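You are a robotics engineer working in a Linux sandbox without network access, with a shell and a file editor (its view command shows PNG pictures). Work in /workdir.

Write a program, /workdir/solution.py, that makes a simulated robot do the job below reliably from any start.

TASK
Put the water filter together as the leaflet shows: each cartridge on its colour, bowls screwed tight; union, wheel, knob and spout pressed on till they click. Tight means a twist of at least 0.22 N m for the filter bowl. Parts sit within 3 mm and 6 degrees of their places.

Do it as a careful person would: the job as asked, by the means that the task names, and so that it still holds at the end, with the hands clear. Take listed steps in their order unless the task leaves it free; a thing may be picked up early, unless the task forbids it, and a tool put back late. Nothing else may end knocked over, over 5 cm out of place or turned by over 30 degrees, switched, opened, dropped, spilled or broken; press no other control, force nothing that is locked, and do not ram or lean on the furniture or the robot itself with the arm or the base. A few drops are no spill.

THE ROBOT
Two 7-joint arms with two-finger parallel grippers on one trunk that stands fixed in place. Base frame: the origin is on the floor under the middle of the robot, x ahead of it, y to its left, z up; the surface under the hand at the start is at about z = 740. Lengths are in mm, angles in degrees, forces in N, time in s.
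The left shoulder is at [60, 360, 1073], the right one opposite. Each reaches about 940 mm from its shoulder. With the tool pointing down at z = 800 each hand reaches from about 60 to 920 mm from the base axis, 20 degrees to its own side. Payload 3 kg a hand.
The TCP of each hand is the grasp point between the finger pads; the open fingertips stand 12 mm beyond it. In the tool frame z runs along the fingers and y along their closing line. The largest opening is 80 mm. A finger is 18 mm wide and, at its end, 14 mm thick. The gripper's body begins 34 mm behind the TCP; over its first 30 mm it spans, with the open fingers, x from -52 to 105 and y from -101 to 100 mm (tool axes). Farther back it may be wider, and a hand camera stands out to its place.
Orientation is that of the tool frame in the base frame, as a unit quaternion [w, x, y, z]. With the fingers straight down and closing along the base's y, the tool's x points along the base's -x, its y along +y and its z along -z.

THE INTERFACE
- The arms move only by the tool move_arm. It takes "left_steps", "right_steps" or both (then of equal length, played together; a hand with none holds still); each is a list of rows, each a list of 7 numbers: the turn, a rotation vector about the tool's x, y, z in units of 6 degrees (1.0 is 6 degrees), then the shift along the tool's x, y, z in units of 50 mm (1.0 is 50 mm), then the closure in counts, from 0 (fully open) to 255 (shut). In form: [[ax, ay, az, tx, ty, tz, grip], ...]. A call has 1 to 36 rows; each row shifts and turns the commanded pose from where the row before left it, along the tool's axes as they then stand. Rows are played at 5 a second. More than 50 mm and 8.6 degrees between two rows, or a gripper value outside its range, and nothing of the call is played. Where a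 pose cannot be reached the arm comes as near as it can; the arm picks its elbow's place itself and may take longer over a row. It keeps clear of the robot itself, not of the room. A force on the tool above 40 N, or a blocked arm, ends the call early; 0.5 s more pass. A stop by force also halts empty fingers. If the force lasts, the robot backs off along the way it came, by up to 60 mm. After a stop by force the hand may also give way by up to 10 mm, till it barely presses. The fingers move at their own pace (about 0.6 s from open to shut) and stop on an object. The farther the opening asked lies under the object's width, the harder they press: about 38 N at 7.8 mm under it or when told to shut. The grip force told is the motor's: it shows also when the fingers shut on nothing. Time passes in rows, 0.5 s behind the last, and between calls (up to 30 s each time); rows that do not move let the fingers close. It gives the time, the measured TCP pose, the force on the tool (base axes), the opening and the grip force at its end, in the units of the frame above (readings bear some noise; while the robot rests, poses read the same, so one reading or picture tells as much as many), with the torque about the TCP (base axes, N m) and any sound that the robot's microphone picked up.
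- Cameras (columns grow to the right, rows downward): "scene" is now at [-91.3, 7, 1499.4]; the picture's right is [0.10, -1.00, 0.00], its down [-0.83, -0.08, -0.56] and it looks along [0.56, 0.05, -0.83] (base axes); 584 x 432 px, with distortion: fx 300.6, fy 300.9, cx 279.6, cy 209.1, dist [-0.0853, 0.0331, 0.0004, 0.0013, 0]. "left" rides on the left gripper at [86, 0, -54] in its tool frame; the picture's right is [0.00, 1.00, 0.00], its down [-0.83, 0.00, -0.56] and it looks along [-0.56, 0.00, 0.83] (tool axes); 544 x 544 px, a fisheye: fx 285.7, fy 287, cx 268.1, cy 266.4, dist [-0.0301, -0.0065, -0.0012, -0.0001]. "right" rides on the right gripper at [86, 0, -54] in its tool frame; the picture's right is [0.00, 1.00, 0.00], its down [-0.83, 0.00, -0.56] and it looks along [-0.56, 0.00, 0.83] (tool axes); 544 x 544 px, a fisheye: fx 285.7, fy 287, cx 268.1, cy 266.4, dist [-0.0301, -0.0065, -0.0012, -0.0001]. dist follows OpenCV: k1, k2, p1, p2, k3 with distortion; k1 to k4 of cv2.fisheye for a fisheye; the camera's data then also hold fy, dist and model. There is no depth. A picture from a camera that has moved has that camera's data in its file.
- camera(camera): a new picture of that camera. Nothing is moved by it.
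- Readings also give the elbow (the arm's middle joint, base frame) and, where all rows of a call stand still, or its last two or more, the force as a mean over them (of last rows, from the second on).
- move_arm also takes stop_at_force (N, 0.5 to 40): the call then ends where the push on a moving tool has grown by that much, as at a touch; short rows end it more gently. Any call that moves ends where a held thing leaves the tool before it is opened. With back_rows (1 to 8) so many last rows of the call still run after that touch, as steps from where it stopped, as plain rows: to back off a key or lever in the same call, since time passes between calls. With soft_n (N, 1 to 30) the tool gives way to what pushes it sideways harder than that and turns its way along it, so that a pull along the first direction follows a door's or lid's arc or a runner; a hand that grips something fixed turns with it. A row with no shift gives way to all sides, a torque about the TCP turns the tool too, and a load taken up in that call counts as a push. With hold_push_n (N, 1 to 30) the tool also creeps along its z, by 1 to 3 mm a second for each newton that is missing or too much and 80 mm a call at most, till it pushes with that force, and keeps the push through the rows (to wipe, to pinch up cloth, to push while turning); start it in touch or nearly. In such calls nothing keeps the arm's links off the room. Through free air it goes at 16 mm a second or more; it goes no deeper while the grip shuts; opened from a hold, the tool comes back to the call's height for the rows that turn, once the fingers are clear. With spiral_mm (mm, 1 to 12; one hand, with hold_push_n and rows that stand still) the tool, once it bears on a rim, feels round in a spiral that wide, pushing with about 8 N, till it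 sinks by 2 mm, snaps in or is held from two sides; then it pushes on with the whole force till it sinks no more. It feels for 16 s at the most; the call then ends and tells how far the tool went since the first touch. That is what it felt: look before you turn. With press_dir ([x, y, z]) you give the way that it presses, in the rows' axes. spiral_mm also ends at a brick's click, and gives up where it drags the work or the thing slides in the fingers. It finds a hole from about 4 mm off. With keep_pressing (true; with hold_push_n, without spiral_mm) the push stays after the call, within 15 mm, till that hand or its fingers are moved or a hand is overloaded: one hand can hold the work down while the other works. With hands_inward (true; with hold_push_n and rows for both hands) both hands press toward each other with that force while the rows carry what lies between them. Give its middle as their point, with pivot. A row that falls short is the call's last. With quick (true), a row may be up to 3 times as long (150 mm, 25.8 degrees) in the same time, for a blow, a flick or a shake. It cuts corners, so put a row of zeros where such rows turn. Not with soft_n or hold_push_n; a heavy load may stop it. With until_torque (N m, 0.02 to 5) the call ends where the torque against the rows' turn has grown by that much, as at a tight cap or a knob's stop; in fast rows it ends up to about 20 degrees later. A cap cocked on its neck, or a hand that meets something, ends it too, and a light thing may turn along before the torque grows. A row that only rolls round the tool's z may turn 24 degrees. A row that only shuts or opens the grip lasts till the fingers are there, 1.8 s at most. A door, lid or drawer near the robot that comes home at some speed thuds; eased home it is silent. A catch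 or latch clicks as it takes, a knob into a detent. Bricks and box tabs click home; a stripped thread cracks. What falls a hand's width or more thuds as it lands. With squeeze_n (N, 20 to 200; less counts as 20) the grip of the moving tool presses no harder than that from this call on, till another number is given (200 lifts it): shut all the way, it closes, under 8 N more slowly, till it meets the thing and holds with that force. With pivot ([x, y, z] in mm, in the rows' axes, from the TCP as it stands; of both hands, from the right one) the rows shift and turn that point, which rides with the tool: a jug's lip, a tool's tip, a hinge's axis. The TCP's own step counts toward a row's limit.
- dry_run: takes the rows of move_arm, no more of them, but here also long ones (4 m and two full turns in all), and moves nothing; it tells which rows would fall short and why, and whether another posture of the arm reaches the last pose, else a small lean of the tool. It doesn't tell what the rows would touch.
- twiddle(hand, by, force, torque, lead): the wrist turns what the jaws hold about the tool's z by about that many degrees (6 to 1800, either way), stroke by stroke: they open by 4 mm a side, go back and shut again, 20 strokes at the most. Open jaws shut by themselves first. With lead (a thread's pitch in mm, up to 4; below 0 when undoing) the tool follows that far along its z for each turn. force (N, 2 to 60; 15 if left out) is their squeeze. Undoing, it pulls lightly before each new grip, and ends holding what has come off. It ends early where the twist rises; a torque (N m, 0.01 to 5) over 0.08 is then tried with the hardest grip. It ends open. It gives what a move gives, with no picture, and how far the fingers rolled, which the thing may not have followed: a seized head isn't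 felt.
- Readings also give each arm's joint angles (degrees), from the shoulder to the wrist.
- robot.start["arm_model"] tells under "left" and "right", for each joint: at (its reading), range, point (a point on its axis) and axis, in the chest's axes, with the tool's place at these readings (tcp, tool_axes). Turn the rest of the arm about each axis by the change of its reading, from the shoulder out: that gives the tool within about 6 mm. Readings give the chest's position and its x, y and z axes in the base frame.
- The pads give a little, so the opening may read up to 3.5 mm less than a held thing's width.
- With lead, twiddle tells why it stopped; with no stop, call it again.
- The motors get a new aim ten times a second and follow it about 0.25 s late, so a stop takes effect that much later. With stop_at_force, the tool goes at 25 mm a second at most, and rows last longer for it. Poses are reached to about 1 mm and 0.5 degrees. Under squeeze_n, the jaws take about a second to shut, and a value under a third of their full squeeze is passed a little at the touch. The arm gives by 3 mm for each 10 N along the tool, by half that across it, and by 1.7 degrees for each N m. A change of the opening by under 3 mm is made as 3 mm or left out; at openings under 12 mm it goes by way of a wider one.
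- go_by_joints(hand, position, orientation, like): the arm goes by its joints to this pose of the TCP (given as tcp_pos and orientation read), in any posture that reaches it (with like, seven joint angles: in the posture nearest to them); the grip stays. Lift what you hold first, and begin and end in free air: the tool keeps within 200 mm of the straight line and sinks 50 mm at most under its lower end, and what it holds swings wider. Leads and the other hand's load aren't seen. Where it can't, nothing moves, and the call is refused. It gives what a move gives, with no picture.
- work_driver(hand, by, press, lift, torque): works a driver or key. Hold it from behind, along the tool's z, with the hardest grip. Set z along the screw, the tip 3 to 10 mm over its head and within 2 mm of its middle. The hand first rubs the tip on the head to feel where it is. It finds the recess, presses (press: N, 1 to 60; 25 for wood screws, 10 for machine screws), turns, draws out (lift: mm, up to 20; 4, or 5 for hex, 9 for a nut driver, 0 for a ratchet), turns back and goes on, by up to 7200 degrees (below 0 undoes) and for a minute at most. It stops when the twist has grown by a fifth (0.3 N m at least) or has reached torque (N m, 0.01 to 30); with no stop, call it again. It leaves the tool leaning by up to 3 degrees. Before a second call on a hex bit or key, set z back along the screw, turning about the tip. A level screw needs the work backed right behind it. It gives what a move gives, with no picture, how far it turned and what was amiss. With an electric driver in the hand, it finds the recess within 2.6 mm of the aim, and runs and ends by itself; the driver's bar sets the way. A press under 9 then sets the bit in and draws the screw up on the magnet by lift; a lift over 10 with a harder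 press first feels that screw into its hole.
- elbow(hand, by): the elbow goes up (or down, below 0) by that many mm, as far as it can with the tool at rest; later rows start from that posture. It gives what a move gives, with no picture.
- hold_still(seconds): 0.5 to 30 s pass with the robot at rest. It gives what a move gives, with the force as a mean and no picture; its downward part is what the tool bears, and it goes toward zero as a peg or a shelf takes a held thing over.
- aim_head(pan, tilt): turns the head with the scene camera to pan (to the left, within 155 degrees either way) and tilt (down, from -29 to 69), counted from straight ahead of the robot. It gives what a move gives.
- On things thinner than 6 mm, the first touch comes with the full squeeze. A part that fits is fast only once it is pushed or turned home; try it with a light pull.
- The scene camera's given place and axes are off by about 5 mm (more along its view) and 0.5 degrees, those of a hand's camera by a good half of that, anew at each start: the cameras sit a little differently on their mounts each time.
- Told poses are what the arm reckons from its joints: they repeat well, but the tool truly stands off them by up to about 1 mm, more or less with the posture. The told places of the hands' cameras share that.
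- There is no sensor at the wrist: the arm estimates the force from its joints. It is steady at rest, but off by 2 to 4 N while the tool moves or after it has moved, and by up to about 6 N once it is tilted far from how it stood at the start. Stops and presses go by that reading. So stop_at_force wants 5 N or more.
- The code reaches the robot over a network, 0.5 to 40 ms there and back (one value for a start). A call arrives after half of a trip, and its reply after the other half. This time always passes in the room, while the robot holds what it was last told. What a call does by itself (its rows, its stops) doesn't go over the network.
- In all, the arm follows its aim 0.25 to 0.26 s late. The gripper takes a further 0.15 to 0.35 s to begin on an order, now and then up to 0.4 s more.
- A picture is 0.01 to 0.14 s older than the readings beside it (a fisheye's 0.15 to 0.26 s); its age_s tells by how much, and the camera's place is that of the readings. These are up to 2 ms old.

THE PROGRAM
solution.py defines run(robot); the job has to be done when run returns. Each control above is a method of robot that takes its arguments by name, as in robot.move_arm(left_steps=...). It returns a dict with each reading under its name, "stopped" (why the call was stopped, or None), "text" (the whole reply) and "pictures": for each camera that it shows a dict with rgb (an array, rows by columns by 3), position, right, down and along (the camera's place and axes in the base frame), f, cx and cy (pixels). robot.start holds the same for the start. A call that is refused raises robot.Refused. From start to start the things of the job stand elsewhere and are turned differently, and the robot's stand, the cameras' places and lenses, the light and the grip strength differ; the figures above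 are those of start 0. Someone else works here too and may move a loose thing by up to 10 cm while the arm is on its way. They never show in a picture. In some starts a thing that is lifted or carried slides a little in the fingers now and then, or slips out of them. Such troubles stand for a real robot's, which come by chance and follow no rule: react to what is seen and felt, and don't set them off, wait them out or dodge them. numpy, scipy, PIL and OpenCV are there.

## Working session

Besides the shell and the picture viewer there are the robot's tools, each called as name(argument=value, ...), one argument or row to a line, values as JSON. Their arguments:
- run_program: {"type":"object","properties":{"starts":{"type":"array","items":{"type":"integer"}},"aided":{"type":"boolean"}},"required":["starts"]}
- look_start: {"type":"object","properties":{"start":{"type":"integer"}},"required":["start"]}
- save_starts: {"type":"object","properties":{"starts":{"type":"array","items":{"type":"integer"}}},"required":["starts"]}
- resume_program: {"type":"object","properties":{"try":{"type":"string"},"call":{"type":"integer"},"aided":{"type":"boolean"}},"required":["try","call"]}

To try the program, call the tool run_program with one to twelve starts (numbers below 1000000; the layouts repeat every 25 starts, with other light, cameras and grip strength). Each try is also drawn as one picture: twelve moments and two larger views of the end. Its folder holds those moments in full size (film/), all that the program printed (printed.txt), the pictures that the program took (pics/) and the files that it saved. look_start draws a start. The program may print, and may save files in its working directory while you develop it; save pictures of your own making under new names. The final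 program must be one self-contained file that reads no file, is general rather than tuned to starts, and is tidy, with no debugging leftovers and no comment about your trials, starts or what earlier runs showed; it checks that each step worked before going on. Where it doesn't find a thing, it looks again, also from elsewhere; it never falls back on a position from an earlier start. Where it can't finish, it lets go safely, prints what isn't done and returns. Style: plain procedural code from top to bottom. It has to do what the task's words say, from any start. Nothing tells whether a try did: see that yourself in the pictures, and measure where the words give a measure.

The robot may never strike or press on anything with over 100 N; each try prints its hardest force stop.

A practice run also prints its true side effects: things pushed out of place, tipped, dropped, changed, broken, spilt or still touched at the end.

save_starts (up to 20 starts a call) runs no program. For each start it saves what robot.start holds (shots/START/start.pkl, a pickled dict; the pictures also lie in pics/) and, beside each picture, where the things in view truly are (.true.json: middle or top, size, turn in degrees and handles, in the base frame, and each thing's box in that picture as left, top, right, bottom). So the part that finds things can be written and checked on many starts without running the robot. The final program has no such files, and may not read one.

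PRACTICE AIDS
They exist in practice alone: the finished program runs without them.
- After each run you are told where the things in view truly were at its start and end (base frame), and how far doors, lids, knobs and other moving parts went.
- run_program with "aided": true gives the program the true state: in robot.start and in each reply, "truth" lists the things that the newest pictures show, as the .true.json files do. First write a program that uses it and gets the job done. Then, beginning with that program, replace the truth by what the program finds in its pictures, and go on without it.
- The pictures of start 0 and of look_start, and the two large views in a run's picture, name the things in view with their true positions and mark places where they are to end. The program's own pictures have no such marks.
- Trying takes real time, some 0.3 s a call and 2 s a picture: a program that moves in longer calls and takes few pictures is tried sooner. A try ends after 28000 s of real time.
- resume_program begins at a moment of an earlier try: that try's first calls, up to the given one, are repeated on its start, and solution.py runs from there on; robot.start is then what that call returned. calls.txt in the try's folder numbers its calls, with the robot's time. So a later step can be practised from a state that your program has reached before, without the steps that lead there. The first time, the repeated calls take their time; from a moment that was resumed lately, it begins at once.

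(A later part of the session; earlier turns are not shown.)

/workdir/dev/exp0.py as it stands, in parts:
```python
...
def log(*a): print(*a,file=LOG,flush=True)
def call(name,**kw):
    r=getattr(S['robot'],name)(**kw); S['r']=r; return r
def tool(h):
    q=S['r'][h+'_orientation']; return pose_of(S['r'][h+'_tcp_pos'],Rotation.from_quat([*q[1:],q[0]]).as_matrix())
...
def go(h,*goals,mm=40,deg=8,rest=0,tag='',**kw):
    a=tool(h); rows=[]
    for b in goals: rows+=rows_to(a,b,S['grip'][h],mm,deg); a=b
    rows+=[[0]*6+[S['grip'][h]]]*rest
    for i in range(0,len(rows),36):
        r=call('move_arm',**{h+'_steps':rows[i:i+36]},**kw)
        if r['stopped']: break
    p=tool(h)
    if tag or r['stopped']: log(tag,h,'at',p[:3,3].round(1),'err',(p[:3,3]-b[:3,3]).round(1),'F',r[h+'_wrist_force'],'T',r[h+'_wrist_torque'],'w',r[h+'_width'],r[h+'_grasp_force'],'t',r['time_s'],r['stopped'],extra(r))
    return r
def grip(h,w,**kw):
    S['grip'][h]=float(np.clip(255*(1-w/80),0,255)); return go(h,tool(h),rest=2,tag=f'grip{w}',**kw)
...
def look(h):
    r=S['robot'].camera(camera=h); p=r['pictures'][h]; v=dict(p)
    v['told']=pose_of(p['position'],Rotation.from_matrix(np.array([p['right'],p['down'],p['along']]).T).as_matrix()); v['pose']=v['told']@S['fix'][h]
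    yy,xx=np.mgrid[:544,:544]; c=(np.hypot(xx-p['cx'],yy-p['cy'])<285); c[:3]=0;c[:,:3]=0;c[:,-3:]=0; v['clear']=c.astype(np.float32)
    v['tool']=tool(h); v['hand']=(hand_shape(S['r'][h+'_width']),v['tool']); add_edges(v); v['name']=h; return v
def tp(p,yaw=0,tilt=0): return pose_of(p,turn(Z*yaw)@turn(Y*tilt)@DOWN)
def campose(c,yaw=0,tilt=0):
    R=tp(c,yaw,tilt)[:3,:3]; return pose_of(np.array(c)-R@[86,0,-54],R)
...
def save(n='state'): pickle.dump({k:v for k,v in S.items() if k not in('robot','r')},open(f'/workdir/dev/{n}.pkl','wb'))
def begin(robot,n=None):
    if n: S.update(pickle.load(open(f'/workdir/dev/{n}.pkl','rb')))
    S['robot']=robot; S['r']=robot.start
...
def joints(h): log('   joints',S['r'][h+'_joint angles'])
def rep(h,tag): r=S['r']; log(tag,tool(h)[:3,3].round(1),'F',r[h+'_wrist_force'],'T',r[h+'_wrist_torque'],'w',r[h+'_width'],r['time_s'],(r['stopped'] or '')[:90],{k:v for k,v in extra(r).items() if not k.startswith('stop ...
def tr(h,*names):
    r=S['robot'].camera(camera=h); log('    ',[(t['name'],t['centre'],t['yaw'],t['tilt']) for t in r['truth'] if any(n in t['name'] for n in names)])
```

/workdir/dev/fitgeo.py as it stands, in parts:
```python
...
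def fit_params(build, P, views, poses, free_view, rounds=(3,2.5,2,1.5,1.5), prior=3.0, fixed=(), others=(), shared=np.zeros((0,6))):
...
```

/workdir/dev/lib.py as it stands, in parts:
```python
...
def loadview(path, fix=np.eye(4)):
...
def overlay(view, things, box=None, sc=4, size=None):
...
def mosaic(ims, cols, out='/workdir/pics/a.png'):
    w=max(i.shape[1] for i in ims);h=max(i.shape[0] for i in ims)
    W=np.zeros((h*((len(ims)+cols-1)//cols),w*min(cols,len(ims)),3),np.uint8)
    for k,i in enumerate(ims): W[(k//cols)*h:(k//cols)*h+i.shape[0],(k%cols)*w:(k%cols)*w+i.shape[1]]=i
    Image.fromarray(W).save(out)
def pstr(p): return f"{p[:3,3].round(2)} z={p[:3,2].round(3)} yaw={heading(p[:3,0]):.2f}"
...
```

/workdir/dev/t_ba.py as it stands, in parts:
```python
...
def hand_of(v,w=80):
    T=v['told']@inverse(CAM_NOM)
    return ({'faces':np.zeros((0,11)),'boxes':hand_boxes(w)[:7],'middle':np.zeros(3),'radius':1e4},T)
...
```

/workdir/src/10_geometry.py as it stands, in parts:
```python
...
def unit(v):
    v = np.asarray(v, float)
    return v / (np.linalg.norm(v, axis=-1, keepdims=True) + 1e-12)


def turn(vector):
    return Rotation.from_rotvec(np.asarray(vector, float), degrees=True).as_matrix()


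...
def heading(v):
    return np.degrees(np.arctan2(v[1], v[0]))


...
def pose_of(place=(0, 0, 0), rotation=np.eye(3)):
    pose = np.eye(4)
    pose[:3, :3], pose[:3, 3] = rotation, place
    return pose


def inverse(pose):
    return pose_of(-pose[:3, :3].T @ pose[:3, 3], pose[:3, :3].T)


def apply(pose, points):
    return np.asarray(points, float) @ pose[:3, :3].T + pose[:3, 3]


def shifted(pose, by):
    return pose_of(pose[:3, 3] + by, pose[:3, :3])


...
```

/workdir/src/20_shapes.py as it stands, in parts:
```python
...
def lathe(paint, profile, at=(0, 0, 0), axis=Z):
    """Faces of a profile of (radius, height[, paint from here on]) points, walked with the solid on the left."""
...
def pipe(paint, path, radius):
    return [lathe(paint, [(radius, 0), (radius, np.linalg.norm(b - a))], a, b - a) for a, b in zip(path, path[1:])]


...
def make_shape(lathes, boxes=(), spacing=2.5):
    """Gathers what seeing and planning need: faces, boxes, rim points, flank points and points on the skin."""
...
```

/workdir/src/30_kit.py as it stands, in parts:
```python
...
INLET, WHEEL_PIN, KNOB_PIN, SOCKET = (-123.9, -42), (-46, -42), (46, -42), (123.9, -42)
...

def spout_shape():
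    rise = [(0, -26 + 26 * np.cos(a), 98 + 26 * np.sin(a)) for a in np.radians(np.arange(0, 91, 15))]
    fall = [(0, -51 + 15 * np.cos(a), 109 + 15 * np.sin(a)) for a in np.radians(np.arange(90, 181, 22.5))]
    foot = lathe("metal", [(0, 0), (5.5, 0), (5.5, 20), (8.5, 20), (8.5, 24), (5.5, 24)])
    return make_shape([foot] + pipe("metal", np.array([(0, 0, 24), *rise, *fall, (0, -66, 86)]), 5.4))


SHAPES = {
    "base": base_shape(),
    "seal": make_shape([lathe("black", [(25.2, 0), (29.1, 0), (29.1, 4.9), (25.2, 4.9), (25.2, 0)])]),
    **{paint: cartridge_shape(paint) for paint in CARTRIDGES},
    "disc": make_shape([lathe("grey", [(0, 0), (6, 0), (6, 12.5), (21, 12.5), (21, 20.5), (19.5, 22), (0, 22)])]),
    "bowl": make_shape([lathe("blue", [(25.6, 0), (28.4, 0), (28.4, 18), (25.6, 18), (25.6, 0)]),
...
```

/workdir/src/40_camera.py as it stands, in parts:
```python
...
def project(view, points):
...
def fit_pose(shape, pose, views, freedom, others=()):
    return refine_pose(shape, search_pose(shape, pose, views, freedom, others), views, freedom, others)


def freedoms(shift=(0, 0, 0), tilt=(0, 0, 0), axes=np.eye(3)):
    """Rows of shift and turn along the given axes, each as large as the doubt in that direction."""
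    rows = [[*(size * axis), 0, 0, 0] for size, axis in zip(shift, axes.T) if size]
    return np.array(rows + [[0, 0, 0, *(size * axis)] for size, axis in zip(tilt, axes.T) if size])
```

View /workdir/start0/pics/000_scene.png

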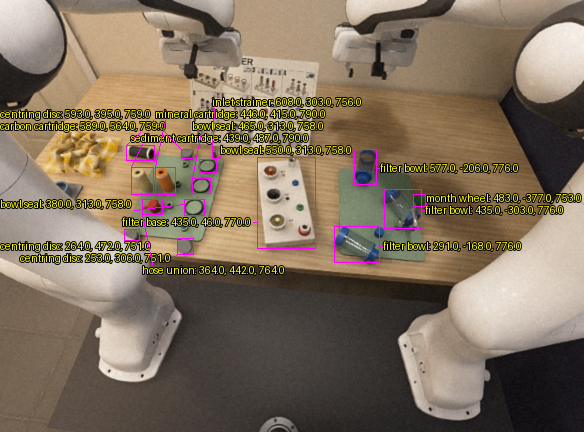

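```bash
cd /workdir; ls shots/1 shots/1/pics; head -60 all_true.txt; cat dev/sheet.py dev/lg.sh dev/fitgeo.py dev/t_spout2.py; ls runs/022_start1 runs/022_start1/pics | head -50
```

```text
shots/1:
pics
start.pkl

shots/1/pics:
000_left.json
000_left.png
000_left.true.json
000_right.json
000_right.png
000_right.true.json
000_scene.json
000_scene.png
000_scene.true.json
== start 0 [607.8, 273.7, 1055.2] [657.4, -154.3, 1057.6] [5.5, 56.0]
   bowl seal [380.0, 313.0, 758.0] [58.0, 58.0, 5.0] yaw -90.0 tilt 0 [756.0, 761.0] 
   bowl seal [465.0, 313.0, 758.0] [58.0, 58.0, 5.0] yaw -90.0 tilt 0 [756.0, 761.0] 
   bowl seal [550.0, 313.0, 758.0] [58.0, 58.0, 5.0] yaw -90.0 tilt 0 [756.0, 761.0] 
   carbon cartridge [589.0, 564.0, 759.0] [37.0, 37.0, 85.0] yaw -6.0 tilt 90 [738.0, 779.0] 
   centring disc [253.0, 306.0, 751.0] [42.0, 42.0, 22.0] yaw 121.0 tilt 37 [725.0, 778.0] 
   centring disc [264.0, 472.0, 751.0] [42.0, 42.0, 22.0] yaw 90.0 tilt 0 [740.0, 762.0] 
   centring disc [593.0, 395.0, 759.0] [42.0, 42.0, 22.0] yaw 167.0 tilt 0 [748.0, 770.0] 
   filter base [435.0, 46.0, 770.0] [300.0, 140.0, 60.0] yaw 13.0 tilt 0 [740.0, 800.0] 
   filter bowl [291.0, -168.0, 776.0] [57.0, 57.0, 115.0] yaw -32.0 tilt 90 [743.0, 810.0] 
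   filter bowl [435.0, -303.0, 776.0] [57.0, 57.0, 115.0] yaw 120.0 tilt 90 [746.0, 807.0] 
   filter bowl [577.0, -206.0, 776.0] [57.0, 57.0, 115.0] yaw -103.0 tilt 90 [742.0, 809.0] 
   hose union [364.0, 442.0, 764.0] [51.0, 34.0, 32.0] yaw -62.0 tilt 0 [748.0, 780.0] 
   inlet strainer [608.0, 303.0, 756.0] [14.0, 14.0, 33.0] yaw 114.0 tilt 0 [740.0, 773.0] 
   mineral cartridge [446.0, 415.0, 790.0] [37.0, 37.0, 85.0] yaw 8.0 tilt 0 [748.0, 833.0] 
   month wheel [483.0, -377.0, 753.0] [32.0, 32.0, 17.0] yaw 153.0 tilt 19 [738.0, 768.0] 
   sediment cartridge [439.0, 487.0, 790.0] [37.0, 37.0, 85.0] yaw 30.0 tilt 0 [748.0, 833.0] 
== start 1 [548.8, 353.4, 993.3] [520.7, -123.1, 1018.8] [2.0, 53.0]
   bowl seal [417.0, 287.0, 758.0] [58.0, 58.0, 5.0] yaw -88.0 tilt 0 [756.0, 761.0] 
   bowl seal [502.0, 289.0, 758.0] [58.0, 58.0, 5.0] yaw -88.0 tilt 0 [756.0, 761.0] 
   bowl seal [587.0, 291.0, 758.0] [58.0, 58.0, 5.0] yaw -88.0 tilt 0 [756.0, 761.0] 
   carbon cartridge [624.0, 464.0, 790.0] [37.0, 37.0, 85.0] yaw -88.0 tilt 0 [748.0, 833.0] 
   centring disc [326.0, 362.0, 759.0] [42.0, 42.0, 22.0] yaw 43.0 tilt 0 [748.0, 770.0] 
   centring disc [415.0, 365.0, 760.0] [42.0, 42.0, 22.0] yaw -88.0 tilt 0 [749.0, 771.0] 
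   centring disc [561.0, 360.0, 759.0] [42.0, 42.0, 22.0] yaw 86.0 tilt 3 [747.0, 772.0] 
   filter base [470.0, 67.0, 770.0] [300.0, 140.0, 60.0] yaw 9.0 tilt 0 [740.0, 800.0] 
   filter bowl [353.0, -234.0, 776.0] [57.0, 57.0, 115.0] yaw 35.0 tilt 90 [742.0, 809.0] 
   filter bowl [488.0, -389.0, 776.0] [57.0, 57.0, 115.0] yaw -147.0 tilt 90 [742.0, 809.0] 
   filter bowl [596.0, -289.0, 777.0] [57.0, 57.0, 115.0] yaw 74.0 tilt 90 [736.0, 817.0] 
   hose union [341.0, 455.0, 764.0] [51.0, 34.0, 32.0] yaw 109.0 tilt 0 [748.0, 780.0] 
   inlet strainer [514.0, 354.0, 764.0] [14.0, 14.0, 33.0] yaw 76.0 tilt 0 [748.0, 781.0] 
   mineral cartridge [421.0, 477.0, 790.0] [37.0, 37.0, 85.0] yaw -47.0 tilt 0 [748.0, 833.0] 
   month wheel [504.0, -283.0, 756.0] [32.0, 32.0, 17.0] yaw -133.0 tilt 0 [748.0, 765.0] 
   sediment cartridge [502.0, 465.0, 790.0] [37.0, 37.0, 85.0] yaw 139.0 tilt 0 [748.0, 833.0] 
== start 2 [447.0, 400.6, 1003.3] [407.7, -47.4, 1073.1] [15.0, 53.9]
   bowl seal [369.0, 354.0, 758.0] [58.0, 58.0, 5.0] yaw -95.0 tilt 0 [756.0, 761.0] 
   bowl seal [453.0, 346.0, 758.0] [58.0, 58.0, 5.0] yaw -95.0 tilt 0 [756.0, 761.0] 
   bowl seal [538.0, 338.0, 758.0] [58.0, 58.0, 5.0] yaw -95.0 tilt 0 [756.0, 761.0] 
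   carbon cartridge [483.0, 503.0, 790.0] [37.0, 37.0, 85.0] yaw 170.0 tilt 0 [748.0, 833.0] 
   centring disc [288.0, 330.0, 759.0] [42.0, 42.0, 22.0] yaw -95.0 tilt 0 [748.0, 770.0] 
   centring disc [582.0, 406.0, 759.0] [42.0, 42.0, 22.0] yaw -143.0 tilt 0 [748.0, 770.0] 
   centring disc [599.0, 538.0, 751.0] [42.0, 42.0, 22.0] yaw 61.0 tilt 0 [740.0, 762.0] 
   filter base [436.0, 142.0, 770.0] [300.0, 140.0, 60.0] yaw 171.0 tilt 0 [740.0, 800.0] 
   filter bowl [379.0, -180.0, 776.0] [57.0, 57.0, 115.0] yaw 98.0 tilt 90 [736.0, 815.0] 
   filter bowl [429.0, -117.0, 776.0] [57.0, 57.0, 115.0] yaw -84.0 tilt 90 [742.0, 809.0] 
   filter bowl [492.0, -229.0, 777.0] [57.0, 57.0, 115.0] yaw 141.0 tilt 90 [742.0, 811.0] 
   hose union [269.0, 541.0, 760.0] [51.0, 34.0, 32.0] yaw 57.0 tilt 18 [739.0, 782.0] 
   inlet strainer [488.0, 401.0, 764.0] [14.0, 14.0, 33.0] yaw 23.0 tilt 0 [748.0, 781.0] 
   mineral cartridge [387.0, 542.0, 790.0] [37.0, 37.0, 85.0] yaw 171.0 tilt 0 [748.0, 833.0] 
   month wheel [524.0, -61.0, 756.0] [32.0, 32.0, 17.0] yaw -154.0 tilt 0 [748.0, 765.0] 
   sediment cartridge [394.0, 454.0, 790.0] [37.0, 37.0, 85.0] yaw 52.0 tilt 0 [748.0, 833.0] 
== start 3 [577.8, 316.2, 1085.4] [621.9, -154.7, 1090.6] [5.6, 50.3]
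   bowl seal [467.0, 307.0, 758.0] [58.0, 58.0, 5.0] yaw -88.0 tilt 0 [756.0, 761.0] 
   bowl seal [552.0, 310.0, 758.0] [58.0, 58.0, 5.0] yaw -88.0 tilt 0 [756.0, 761.0] 
   bowl seal [637.0, 314.0, 758.0] [58.0, 58.0, 5.0] yaw -88.0 tilt 0 [756.0, 761.0] 
   carbon cartridge [568.0, 561.0, 759.0] [37.0, 37.0, 85.0] yaw 4.0 tilt 90 [732.0, 785.0] 
   centring disc [479.0, 408.0, 759.0] [42.0, 42.0, 22.0] yaw -14.0 tilt 3 [747.0, 771.0] 
   centring disc [560.0, 406.0, 759.0] [42.0, 42.0, 22.0] yaw 96.0 tilt 4 [746.0, 772.0] 
   centring disc [707.0, 511.0, 751.0] [42.0, 42.0, 22.0] yaw 108.0 tilt 0 [740.0, 762.0] 
   filter base [530.0, 81.0, 770.0] [300.0, 140.0, 60.0] yaw 160.0 tilt 0 [740.0, 800.0] 
import sys
from PIL import Image, ImageDraw
# usage: sheet.py out cols scale crop(l,t,r,b|-) files...
out,cols,sc,crop=sys.argv[1],int(sys.argv[2]),float(sys.argv[3]),sys.argv[4]
ims=[]
for f in sys.argv[5:]:
    im=Image.open(f).convert('RGB')
    if crop!='-': im=im.crop(tuple(int(x) for x in crop.split(',')))
    im=im.resize((int(im.width*sc),int(im.height*sc)),Image.LANCZOS)
    ImageDraw.Draw(im).text((3,3),f.split('/')[-1],fill=(255,255,0))
    ims.append(im)
w=max(i.width for i in ims);h=max(i.height for i in ims)
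W=Image.new('RGB',(w*min(cols,len(ims)),h*((len(ims)+cols-1)//cols)))
for i,im in enumerate(ims): W.paste(im,((i%cols)*w,(i//cols)*h))
W.save(out)
sed 's/stopped in row [0-9]* ([a-z]* hand): the force on the tool changed by as much as was asked.*/FORCE/' $1/log.txt | cut -c1-${2:-190}; tail -1 $1/calls.txt
# generic fit of shape parameters (+ per-view pose) to edges
from lib import *
def fit_params(build, P, views, poses, free_view, rounds=(3,2.5,2,1.5,1.5), prior=3.0, fixed=(), others=(), shared=np.zeros((0,6))):
    names=[k for k in P if k not in fixed]; P=dict(P); P0=dict(P)
    poses=list(poses)
    for reach in rounds:
        sh=build(P); dsh=[build({**P,k:P[k]+0.05}) for k in names]
        from scipy.spatial import cKDTree
        A=[];b=[];w=[]; nv=len(free_view)
        for i,(v,po) in enumerate(zip(views,poses)):
            pts,px,n=seen_edges(sh,po,v,others)
            if len(pts)<5: continue
            gap,cl=nearest_edges(v,px,n,reach)
            J=np.zeros((len(pts),len(names)+nv*len(views)+len(shared)))
            eye=apply(inverse(po),v['pose'][:3,3])
            for j,d in enumerate(dsh):
                q,t=outline(d,eye); q=apply(po,q); t=t@po[:3,:3].T
                dd,k=cKDTree(q).query(pts); dv=q[k]-pts; dv-=t[k]*(dv*t[k]).sum(1)[:,None]
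                ok=np.linalg.norm(dv,axis=1)<0.12
                J[:,j]=np.where(ok,((project(v,pts+dv)-px)*n).sum(1)/0.05,0)
                if False: pass
            J[:,len(names)+nv*i:len(names)+nv*(i+1)]=(pixel_motion(v,pts,apply(po,sh['middle']),free_view)*n).sum(2).T
            if len(shared): J[:,-len(shared):]=(pixel_motion(v,pts,apply(po,sh['middle']),shared)*n).sum(2).T
            A.append(J);b.append(gap);w.append(cl)
        A=np.vstack(A);b=np.concatenate(b);w=np.concatenate(w); x=np.zeros(A.shape[1])
        reg=np.r_[np.full(len(names),1/prior**2),np.ones(nv*len(views)+len(shared))]
        for _ in range(6):
            ww=w/(1+((b-A@x)/(0.4*reach))**2)**2
            H=(A.T*ww)@A+np.diag(reg); x=np.linalg.solve(H,(A.T*ww)@b)
        for j,k in enumerate(names): P[k]+=x[j]
        poses=[nudged(po,x[len(names)+nv*i:len(names)+nv*(i+1)]@free_view+(x[len(x)-len(shared):]@shared),apply(po,sh['middle'])) for i,po in enumerate(poses)]
    r=b-A@x; sd=np.sqrt(np.diag(np.linalg.inv(H)))
    print('rms',np.sqrt((ww*r*r).sum()/ww.sum()).round(3),'match',np.mean(w*(abs(r)<1)).round(2))
    print(', '.join(f'{k}={P[k]:.2f}({sd[j]:.2f})' for j,k in enumerate(names)))
    return P,poses
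def handeye(V, poses, scale=True, verbose=True):
    rel=[inverse(v['pose'])@p for v,p in zip(V,poses)]
    def res(x):
        fix=pose_of(x[:3],turn(x[3:6])); B=nudged(poses[0],x[6:12],poses[0][:3,3]); out=[]
        for v,r in zip(V,rel):
            r=r.copy(); r[:3,3]*=(1+x[12]*scale)
            d=inverse(B)@v['told']@fix@r
            out+= [*d[:3,3],*(turn_vector(d[:3,:3])*2)]
        return np.r_[out,x[12]*.01]
    s=least_squares(res,np.zeros(13),loss='soft_l1',f_scale=.5); x=s.x
    if verbose: print(res(x)[:-1].reshape(-1,6).round(2)*[1,1,1,.5,.5,.5])
    B=nudged(poses[0],x[6:12],poses[0][:3,3])
    print('fix',x[:6].round(2),'scale',(1+x[12]).round(4),'base',pstr(B))
    return pose_of(x[:3],turn(x[3:6])),B,1+x[12]
from fitgeo import *
from t_ba import hand_of
S=pickle.load(open('state6.pkl','rb'))
V=[loadview(f,S['fix']['right']) for f in sorted(glob.glob('../runs/021_start1/pics/*right.png'))[-4:]]
yy,xx=np.mgrid[:544,:544]
for v in V: v['clear']=((np.hypot(xx-v['cx'],yy-v['cy'])<285)&(yy>3)&(xx>3)&(xx<540)&(yy<440)&~((yy>345)&(np.abs(np.abs(xx-v['cx'])-70)<75))).astype(np.float32)
def build(P):
    rise=[(0,-P['a']+P['a']*np.cos(t),P['top']-P['a']+P['a']*np.sin(t)) for t in np.radians(np.arange(0,91,15))]
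    fall=[(0,-P['reach']+P['b']+P['b']*np.cos(t),P['top']-P['b']+P['b']*np.sin(t)) for t in np.radians(np.arange(90,181,22.5))]
    foot=lathe('metal',[(0,P['c0']),(P['cr'],P['c0']),(P['cr'],P['c1']),(P['r'],P['c1'])])
    return make_shape([foot]+pipe('metal',np.array([(0,0,P['c1']),*rise,*fall,(0,-P['reach'],P['tip'])]),P['r']))
P=dict(a=24,b=15,top=124,reach=66,r=5,c0=33,c1=37,cr=8.5,tip=86)
best=[]
for x in range(428,438,3):
  for y in range(-345,-333,3):
   for top in (120,122,124):
    Q={**P,'top':top}; p,m=fit_pose(build(Q),pose_of([x,y,749],turn(Z*-90)),V,freedoms((1.5,1.5,0),(1,1,2))); best.append((m,p,Q))
m,p,P=max(best,key=lambda a:a[0]); print(m,pstr(p),P)
for k in range(3):
    P,ps=fit_params(build,P,V,[p]*4,freedoms((.1,.1,0)),shared=freedoms((2,2,0),(1,1,2)),rounds=(4,3,2,1.5),fixed=('tip',)); p=ps[0]; print(pstr(p))
for v in V: v['rgb']=(255*(v['rgb']/255.)**.7).astype(np.uint8)
mosaic([overlay(v,[(build(P),q)],size=420) for v,q in zip(V,ps)],2)
runs/022_start1:
calls.txt
film
film.png
log.txt
pics
printed.txt
solution.py
u1.png

runs/022_start1/pics:
420_left.json
420_left.png
423_left.json
423_left.png
425_left.json
425_left.png
433_left.json
433_left.png
435_left.json
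435_left.png
438_left.json
438_left.png
448_left.json
448_left.png
454_right.json
454_right.png
458_right.json
458_right.png
462_right.json
462_right.png
465_left.json
465_left.png
467_left.json
467_left.png
469_left.json
469_left.png
```

```bash
cd /workdir; cat runs/022_start1/log.txt | cut -c1-260 | tail -30; cat > dev/t_spout3.py <<'EOF'
from lib import *
S=pickle.load(open('/workdir/dev/state8.pkl','rb'))
V=[loadview(f'/workdir/runs/022_start1/pics/{k}_left.png',S['fix']['left']) for k in (465,467,469)]
ims=[]
for v in V:
    c=project(v,np.array([[400,-109.4,940]]))[0]
    box=(c[0]-100,c[1]-110,c[0]+100,c[1]+110)
    sc=2.2
    M=np.array([[sc,0,-box[0]*sc],[0,sc,-box[1]*sc]])
    im=cv2.warpAffine(v['rgb'],M,(440,484),flags=cv2.INTER_CUBIC); ims.append(im)
mosaic(ims,3)
EOF
cd dev; python t_spout3.py
```

```text
grip54 left at [362.  398.7 865.6] err [0.1 0.1 0. ] F [-0.5, 1.5, 1.8] T [-0.22, -0.2, 0.17] w 54.0 0.1 t 585.3 None {}
down left at [339.7 465.1 779. ] err [ 0.5 -0.   0. ] F [-2.2, 0.8, 2.9] T [-0.04, -0.38, 0.14] w 54.0 0.1 t 588.1 None {}
grip0 left at [339.7 465.2 779. ] err [0.  0.1 0. ] F [-2.2, 0.8, 3.0] T [-0.04, -0.39, 0.12] w 33.0 37.1 t 589.6 None {}
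inhand union d(tool) [-0.73  1.47 -0.24] [-0.1   1.69 -0.  ] 0.85
goal [355.17   8.68 817.33] z=[-0.029 -0.003 -1.   ] yaw=8.55
   joints [100.3, 70.6, -113.3, 165.9, 62.9, 76.6, -138.1]
   joints [136.2, 71.6, -84.0, 138.4, 82.2, 72.5, -171.4]
base [469.78  66.73 739.88] z=[0. 0. 1.] yaw=8.55 0.39917640474483934
 left at [355.2   8.5 835.3] err [ 0.  -0.2 28. ] F [-0.5, 1.2, 2.4] T [0.07, -0.04, 0.07] w 32.9 37.0 t 605.3 stopped in row 12 (left hand): the force on the tool changed by as much as was asked; the commanded pose now lies on the row's line, as far along as 
union 8 [355.2   8.5 835.3] F [-0.5, 1.2, 2.4] T [0.07, -0.04, 0.07] w 32.9 605.3 stopped in row 12 (left hand): the force on the tool changed by as much as was asked; the  {}
   depth 18.0
 left at [355.8   8.6 833.5] err [ 0.6 -0.1 26.2] F [-1.0, 0.8, 3.0] T [0.11, -0.11, 0.12] w 32.9 36.9 t 606.9 stopped in row 6 (left hand): the force on the tool changed by as much as was asked; the commanded pose now lies on the row's line, as far along as t
union 16 [355.8   8.6 833.5] F [-1.0, 0.8, 3.0] T [0.11, -0.11, 0.12] w 32.9 606.9 stopped in row 6 (left hand): the force on the tool changed by as much as was asked; the c {}
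   depth 16.2
 left at [356.2   8.6 830.9] err [ 1.  -0.1 23.6] F [-1.5, 1.1, 4.4] T [0.18, -0.2, -0.02] w 32.9 37.1 t 609.3 stopped in row 9 (left hand): the force on the tool changed by as much as was asked; the commanded pose now lies on the row's line, as far along as t
union 30 [356.2   8.6 830.9] F [-1.5, 1.1, 4.4] T [0.18, -0.2, -0.02] w 32.9 609.3 stopped in row 9 (left hand): the force on the tool changed by as much as was asked; the c {}
   depth 13.6
grip54 left at [356.4   8.9 830.8] err [ 0.2  0.3 -0.1] F [-1.7, 0.9, 3.8] T [0.27, -0.19, 0.0] w 53.9 0.1 t 610.8 None {}
grip0 left at [356.4   9.1 859.8] err [ 0.1  0.1 -0.2] F [-1.4, 0.7, -0.2] T [0.05, -0.15, 0.02] w 0.0 28.7 t 613.4 None {}
 left at [355.1   6.8 832.3] err [ 1.3 -0.8 27.2] F [-1.2, 0.5, 4.0] T [0.03, -0.13, 0.19] w 0.0 28.6 t 616.9 stopped in row 10 (left hand): the force on the tool changed by as much as was asked; the commanded pose now lies on the row's line, as far along as t
press [355.1   6.8 832.3] F [-1.2, 0.5, 4.0] T [0.03, -0.13, 0.19] w 0.0 616.9 stopped in row 10 (left hand): the force on the tool changed by as much as was asked; the  {}
     [('inlet strainer', [353.0, 7.0, 791.0], 130.0, 0), ('hose union', [345.0, 5.0, 803.0], 18.0, 0)]
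grip30 right at [ 520.4 -299.5 1019.7] err [0.1 0.1 0. ] F [-0.1, 0.5, -1.1] T [0.13, 0.16, -0.15] w 30.0 0.0 t 624.7 None {}
down right at [ 423.  -335.2  857.8] err [-0.1  0.1 -0.1] F [-1.7, 0.8, -0.5] T [0.05, -0.03, 0.04] w 30.0 0.1 t 630.3 None {}
grip0 right at [ 423.1 -335.   857.6] err [ 0.1  0.2 -0.2] F [-1.5, 1.2, -0.2] T [0.13, -0.06, 0.06] w 9.9 36.7 t 631.8 None {}
lift right at [ 422.7 -336.   918.8] err [-0.4 -0.7  0.9] F [-2.2, 0.5, -2.9] T [0.12, -0.11, -0.06] w 9.9 36.7 t 636.6 None {}
side left at [420.6  88.5 976.8] err [ 0.6 -0.7 -0.6] F [0.7, 0.4, 0.0] T [0.06, -0.1, -0.09] w 0.0 28.6 t 645.3 None {}
side left at [350.2  64.3 988.9] err [0.6 0.3 0.2] F [-0.1, -0.6, 0.7] T [0.14, -0.18, -0.02] w 0.0 28.7 t 647.5 None {}
side left at [497.4  78.4 987.8] err [-0.  -0.3  0.4] F [0.5, 0.4, 1.0] T [0.18, -0.08, 0.13] w 0.0 28.7 t 650.2 None {}
tool [[-1.0, -0.004, -0.006, 419.5], [-0.004, 1.0, -0.004, -109.4], [0.006, -0.004, -1.0, 989.3], [0.0, 0.0, 0.0, 1.0]]
```

View /workdir/pics/a.png

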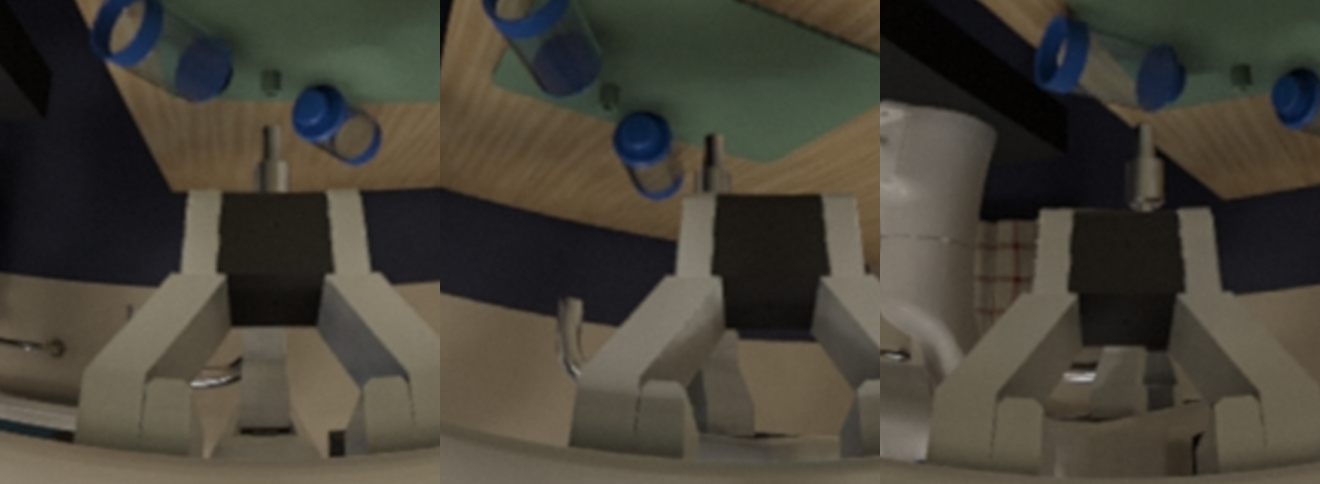

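```bash
cd /workdir/dev; cat > t_spout3.py <<'EOF'
from lib import *
S=pickle.load(open('/workdir/dev/state8.pkl','rb'))
V=[loadview(f'/workdir/runs/022_start1/pics/{k}_left.png',S['fix']['left']) for k in (465,467,469)]
T=np.array([[-1.0, -0.004, -0.006, 419.5], [-0.004, 1.0, -0.004, -109.4], [0.006, -0.004, -1.0, 989.3], [0.0, 0.0, 0.0, 1.0]])
ims=[]
for v in V:
    c=project(v,np.array([[423,-109.4,900]]))[0]
    box=(c[0]-30,c[1]-35,c[0]+30,c[1]+35)
    sc=7
    M=np.array([[sc,0,-box[0]*sc],[0,sc,-box[1]*sc]])
    im=cv2.warpAffine((255*(v['rgb']/255.)**.7).astype(np.uint8),M,(420,490),flags=cv2.INTER_CUBIC)
    for z in (880,890,900,910,920):
        for r in (-10,-5,0,5,10):
            d=unit(np.cross(Z,v['pose'][:3,3]-[423,-109.4,900]))
            p=(project(v,np.array([[423,-109.4,z]])+r*d)[0]-box[:2])*sc
            cv2.circle(im,tuple(int(x) for x in p),2,(255,0,0) if r==0 else (255,255,0),-1)
    ims.append(im)
mosaic(ims,3)
EOF
python t_spout3.py
```

```text
(no output)
```

View /workdir/pics/a.png

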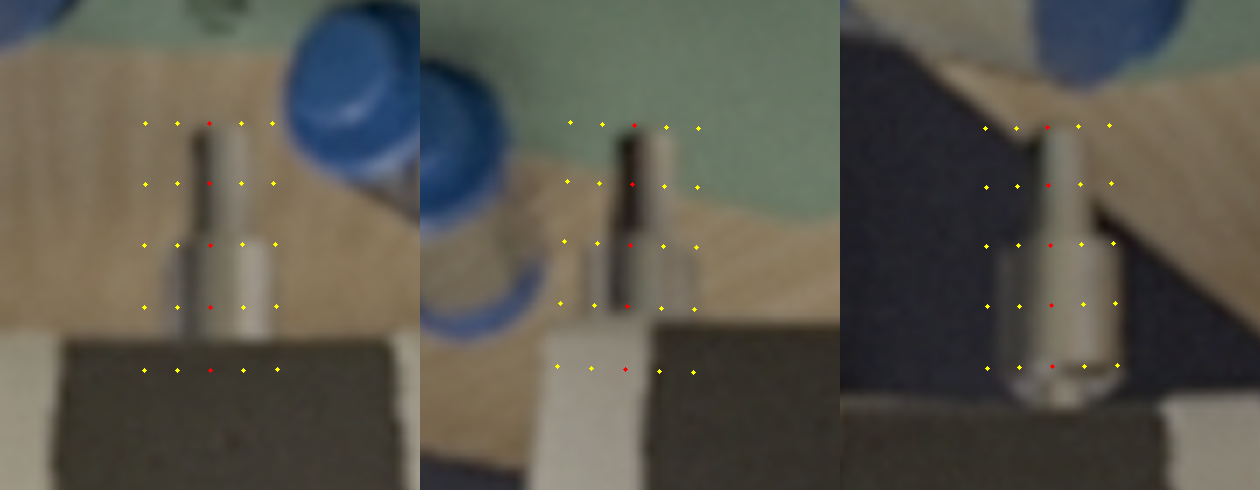

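```bash
cd /workdir; python - <<'EOF'
import re
s=open('src/30_kit.py').read()
a=s.index('def spout_shape'); b=s.index('SHAPES = {')
s=s[:a]+'''def spout_shape():
    rise = [(0, -26 + 26 * np.cos(a), 99 + 26 * np.sin(a)) for a in np.radians(np.arange(0, 91, 15))]
    fall = [(0, -50 + 15 * np.cos(a), 110 + 15 * np.sin(a)) for a in np.radians(np.arange(90, 181, 22.5))]
    foot = lathe("metal", [(0, 0), (4.7, 0), (4.7, 20), (9, 20), (9, 40), (5, 40)])
    return make_shape([foot] + pipe("metal", np.array([(0, 0, 40), *rise, *fall, (0, -65, 86)]), 5.0))


'''+s[b:]
open('src/30_kit.py','w').write(s)
EOF
cat > solution.py <<'EOF'
import sys; sys.path.insert(0,'/workdir/dev')
from exp0 import *
def run(robot):
    begin(robot,'state8'); B=S['B']; by=heading(B[:3,0])
    h='right'
    foot=apply(inverse(tool(h)),[421,-109.4,882]); log('foot',foot)
    Br=pose_of([468.8,66.2,740],B[:3,:3])
    R=tp([0,0,0],by+90)[:3,:3]; g=pose_of(apply(Br,[*SOCKET,40])-R@foot,R)
    go(h,shifted(tool(h),Z*40),shifted(g,Z*140),shifted(g,Z*30),rest=4,tag='hover'); joints(h); v=look(h)
    B2,m=fit_pose(SHAPES['base'],Br,[v],freedoms((1,1,.3),(0,0,.3)),[v['hand']]); log('base',pstr(B2),m)
    # side look with the left hand
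    grip('left',80)
    for f in (8,16,30):
        go(h,shifted(g,-Z*10),mm=2,stop_at_force=f); rep(h,f'spout {f}'); log('   depth',(tool(h)[2,3]-g[2,3]).round(1))
    if tool(h)[2,3]-g[2,3]>10:
        call('move_arm',right_steps=[[0]*6+[255]]*5,hold_push_n=15,spiral_mm=5); rep(h,'spiral'); log('   depth',(tool(h)[:3,3]-g[:3,3]).round(1))
        for f in (16,30):
            go(h,shifted(tool(h),-Z*25),mm=2,stop_at_force=f); rep(h,f'spout {f}'); log('   depth',(tool(h)[2,3]-g[2,3]).round(1))
    t=tool(h); go(h,shifted(t,Z*5),mm=1,stop_at_force=5); rep(h,'pull'); log((tool(h)[:3,3]-t[:3,3]).round(1))
    grip(h,40); go(h,shifted(tool(h),Z*120)); tr(h,'spout')
    c=apply(Br,[123.9,-75,115])
    for yaw,dz in ((by+180,0),(by+135,0),(by+90,0),(by+0,0)):
        cp=c-turn(Z*yaw)@[-1,0,0]*-150+Z*130
        go(h,campose(cp+Z*60,yaw,0),campose(cp,yaw,-10),rest=4,tag='view'); look(h); go(h,campose(cp+Z*60,yaw,0))
    go(h,tp([480,-250,1030],0)); save('state9')
EOF
```

```text
(no output)
```

resume_program(
  try="022_start1",
  call=470,
  aided=true,
)

```text
refused: call: 1 to 410 in that try
```

```bash
cd /workdir; tail -3 runs/022_start1/calls.txt; ls runs | tail -2; sh dev/lg.sh runs/023_start1 250
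```

```text
408 650.2 s move_arm
409 650.2 s camera
410 653.8 s move_arm
021_start1
022_start1sed: can't read runs/023_start1/log.txt: No such file or directory
tail: cannot open 'runs/023_start1/calls.txt' for reading: No such file or directory
```

resume_program(
  try="022_start1",
  call=410,
  aided=true,
)

```text
start 1: the program ran to its end; ended at 693 s after 23 calls; force stops 0; side effects: none; picture: runs/023_start1/film.png
truly, at the start (base frame, mm): filter base middle [470.0, 67.0, 770.0], turned 9.0 degrees; bowl seal middle [417.0, 287.0, 758.0], turned -88.0 degrees; sediment cartridge middle [502.0, 465.0, 790.0], turned 139.0 degrees; centring disc middle [415.0, 365.0, 760.0], turned -88.0 degrees; bowl seal middle [502.0, 289.0, 758.0], turned -88.0 degrees; carbon cartridge middle [624.0, 464.0, 790.0], turned -88.0 degrees; centring disc middle [326.0, 362.0, 759.0], turned 43.0 degrees; bowl seal middle [587.0, 291.0, 758.0], turned -88.0 degrees; mineral cartridge middle [421.0, 477.0, 790.0], turned -47.0 degrees; centring disc middle [561.0, 360.0, 759.0], turned 86.0 degrees; inlet strainer middle [514.0, 354.0, 764.0], turned 76.0 degrees; filter bowl middle [353.0, -234.0, 776.0], turned 35.0 degrees; filter bowl middle [488.0, -389.0, 776.0], turned -147.0 degrees; filter bowl middle [596.0, -289.0, 777.0], turned 74.0 degrees; hose union middle [341.0, 455.0, 764.0], turned 109.0 degrees; month wheel middle [504.0, -283.0, 756.0], turned -133.0 degrees
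truly, at the end (base frame, mm): filter base middle [470.0, 67.0, 770.0], turned 9.0 degrees; bowl seal middle [374.0, 83.0, 777.0], turned -89.0 degrees; sediment cartridge middle [374.0, 83.0, 817.0], turned 140.0 degrees; centring disc middle [374.0, 83.0, 859.0], turned -87.0 degrees; bowl seal middle [466.0, 96.0, 777.0], turned -89.0 degrees; carbon cartridge middle [465.0, 97.0, 817.0], turned -88.0 degrees; centring disc middle [464.0, 96.0, 859.0], turned 42.0 degrees; bowl seal middle [556.0, 110.0, 777.0], turned -91.0 degrees; mineral cartridge middle [556.0, 111.0, 817.0], turned -45.0 degrees; centring disc middle [556.0, 112.0, 859.0], turned 86.0 degrees; inlet strainer middle [353.0, 7.0, 791.0], turned 130.0 degrees; filter bowl middle [352.0, -234.0, 776.0], turned 35.0 degrees; filter bowl middle [493.0, -395.0, 776.0], turned -149.0 degrees; filter bowl middle [556.0, 111.0, 837.0], turned 27.0 degrees; hose union middle [346.0, 5.0, 803.0], turned 18.0 degrees; month wheel middle [430.0, 19.0, 790.0], turned -35.0 degrees
```

```bash
cd /workdir; ls runs | tail -2; sh dev/lg.sh runs/023_start1 250; ls runs/023_start1/pics
```

```text
022_start1
023_start1
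foot [ -2.25877939   0.52145069 107.18412198]
hover right at [599.   40.1 918.1] err [ 0.6 -0.8  0.9] F [-0.5, 0.6, -2.1] T [0.1, 0.13, -0.06] w 9.9 37.0 t 658.5 None {}
   joints [34.9, 30.8, 1.9, 98.1, -1.4, 51.1, -60.7]
base [468.32  67.04 740.24] z=[0. 0. 1.] yaw=8.55 0.3455685369584885
grip80 left at [ 479.9  329.8 1000.6] err [0.  0.1 0. ] F [-1.5, 0.1, 1.1] T [0.07, -0.25, 0.03] w 79.5 0.0 t 660.5 None {}
 right at [599.   40.  889.3] err [ 0.6 -0.9 12.1] F [-2.3, 0.7, 1.2] T [0.03, -0.06, 0.0] w 9.9 37.1 t 664.5 FORCE
spout 8 [599.   40.  889.3] F [-2.3, 0.7, 1.2] T [0.03, -0.06, 0.0] w 9.9 664.5 FORCE
   depth 2.1
 right at [598.4  41.  888.3] err [-0.   0.1 11.1] F [-3.8, -0.5, -1.3] T [0.11, -0.05, -0.04] w 9.9 37.1 t 666.4 FORCE
spout 16 [598.4  41.  888.3] F [-3.8, -0.5, -1.3] T [0.11, -0.05, -0.04] w 9.9 666.4 FORCE
   depth 1.1
spout 30 [598.5  41.  888.3] F [-9.9, -3.8, 18.6] T [-0.18, 0.12, 0.04] w 9.9 668.1  {}
   depth 1.1
pull [598.5  41.1 888.3] F [-7.0, -1.6, 9.2] T [-0.02, 0.05, -0.01] w 9.9 669.6  {}
[0.  0.1 0. ]
grip40 right at [598.4  41.  888.4] err [-0.1 -0.1  0.1] F [-0.6, 0.0, -2.3] T [0.12, 0.04, -0.05] w 39.9 0.0 t 672.1 None {}
     []
view right at [658.3  19.3 947.1] err [0.5 0.6 0.3] F [-1.2, 1.6, -0.2] T [-0.01, 0.1, 0.01] w 39.9 0.0 t 677.4 None {}
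view right at [648.5 -22.4 946.4] err [ 1.1  0.4 -0.4] F [-1.2, 0.4, -1.2] T [0.04, 0.03, -0.02] w 39.9 0.0 t 681.4 None {}
view right at [611.8 -44.9 946.4] err [ 1.  -0.  -0.4] F [-1.2, -0.1, -0.7] T [0.15, -0.02, 0.06] w 39.9 0.0 t 685.3 None {}
view right at [546.6   3.  946.9] err [-0.5  0.9  0.1] F [-1.0, -0.8, -0.1] T [0.24, 0.04, 0.03] w 39.9 0.1 t 690.5 None {}
433 693.4 s move_arm
474_right.json
474_right.png
483_right.json
483_right.png
485_right.json
485_right.png
488_right.json
488_right.png
491_right.json
491_right.png
494_right.json
494_right.png
```

```bash
cd /workdir/dev; cat > t_spout4.py <<'EOF'
from fitgeo import *
from t_ba import hand_of
S=pickle.load(open('/workdir/dev/state9.pkl','rb'))
V=[loadview(f'/workdir/runs/023_start1/pics/{k}_right.png',S['fix']['right']) for k in (485,488,491,494)]
yy,xx=np.mgrid[:544,:544]
for v in V: v['clear']=((np.hypot(xx-v['cx'],yy-v['cy'])<285)&(yy>3)&(xx>3)&(xx<540)).astype(np.float32)
B,m=fit_pose(SHAPES['base'],pose_of([468.8,66.2,740],turn(Z*8.55)),V,freedoms((1,1,.3),(0,0,.3)),[hand_of(v,40) for v in V[:0]]); print(pstr(B),m)
p=B@pose_of([*SOCKET,40])
ims=[]
for v in V:
    v['rgb']=(255*(v['rgb']/255.)**.8).astype(np.uint8)
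    ims.append(overlay(v,[(SHAPES['spout'],p)],size=450))
mosaic(ims,2)
EOF
python t_spout4.py
```

```text
[468.55  66.94 740.59] z=[0. 0. 1.] yaw=8.56 0.3385154490576039
```

View /workdir/pics/a.png

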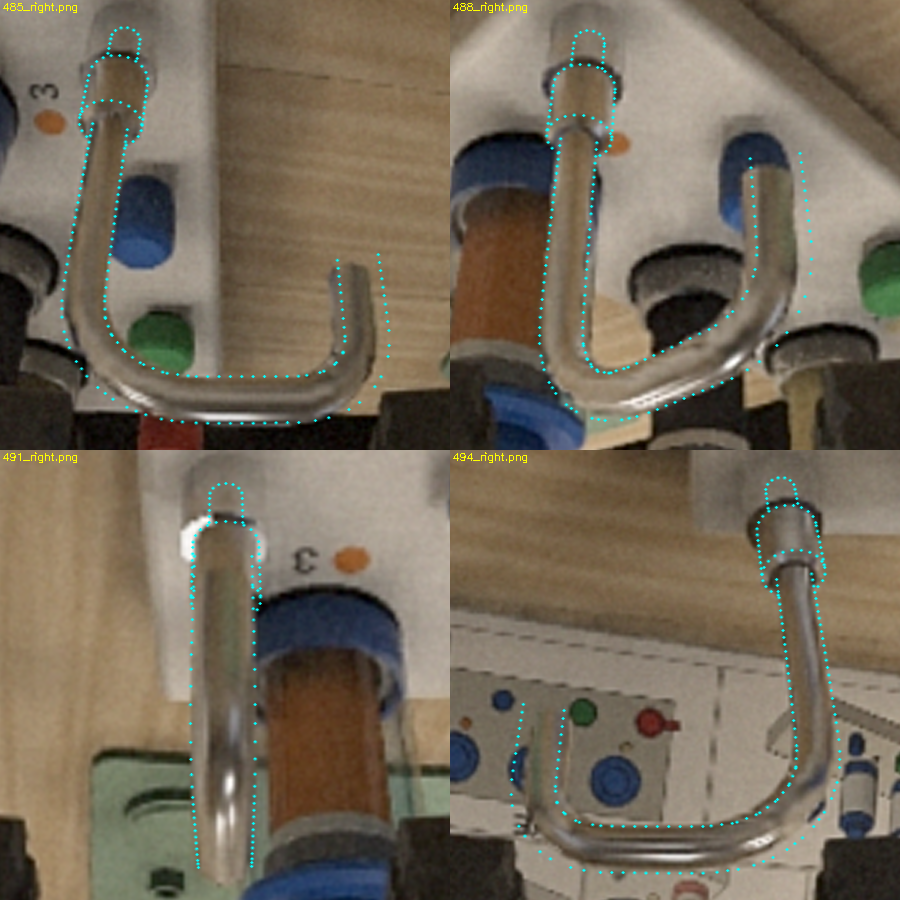

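```bash
cd /workdir/dev; cat >> t_spout4.py <<'EOF'
def build(P):
    rise=[(0,-P['a']+P['a']*np.cos(t),P['top']-P['a']+P['a']*np.sin(t)) for t in np.radians(np.arange(0,91,15))]
    fall=[(0,-P['reach']+P['b']+P['b']*np.cos(t),P['top']-P['b']+P['b']*np.sin(t)) for t in np.radians(np.arange(90,181,22.5))]
    foot=lathe('metal',[(0,0),(4.7,0),(4.7,P['c0']),(P['cr'],P['c0']),(P['cr'],P['c1']),(P['r'],P['c1'])])
    return make_shape([foot]+pipe('metal',np.array([(0,0,P['c1']),*rise,*fall,(0,-P['reach'],P['tip'])]),P['r'])[:-1]+[lathe('metal',[(P['r'],0),(P['r'],P['top']-P['b']-P['tip']),(0,P['top']-P['b']-P['tip'])],fall[-1],-Z)])
P=dict(a=24,b=15,top=124,reach=62,r=5,c0=20,c1=40,cr=9,tip=89)
for k in range(3):
    P,ps=fit_params(build,P,V,[p]*4,freedoms((.1,.1,0)),shared=freedoms((.3,.3,0),(1,1,2)),rounds=(4,3,2,1.5),others=[(SHAPES['base'],B)]); p=ps[0]; print(pstr(inverse(B)@p))
mosaic([overlay(v,[(build(P),q)],size=400) for v,q in zip(V,ps)],4)
EOF
python t_spout4.py
```

```text
[468.55  66.94 740.59] z=[0. 0. 1.] yaw=8.56 0.3385154490576039
rms 0.304 match 0.72
a=29.28(0.48), b=15.23(0.66), top=124.86(0.14), reach=62.06(0.21), r=4.89(0.05), c0=20.65(0.41), c1=39.72(0.35), cr=8.97(0.12), tip=92.55(0.34)
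[124.08 -41.43  40.23] z=[-0.007 -0.008  1.   ] yaw=0.31
rms 0.305 match 0.72
a=29.33(0.48), b=15.27(0.66), top=124.85(0.14), reach=62.06(0.21), r=4.88(0.05), c0=20.62(0.41), c1=39.70(0.35), cr=8.97(0.12), tip=92.55(0.34)
[124.04 -41.43  40.23] z=[-0.006 -0.008  1.   ] yaw=0.29
rms 0.304 match 0.72
a=29.32(0.48), b=15.25(0.66), top=124.85(0.14), reach=62.06(0.21), r=4.88(0.05), c0=20.62(0.40), c1=39.70(0.35), cr=8.96(0.12), tip=92.55(0.34)
[124.04 -41.43  40.23] z=[-0.006 -0.008  1.   ] yaw=0.30
```

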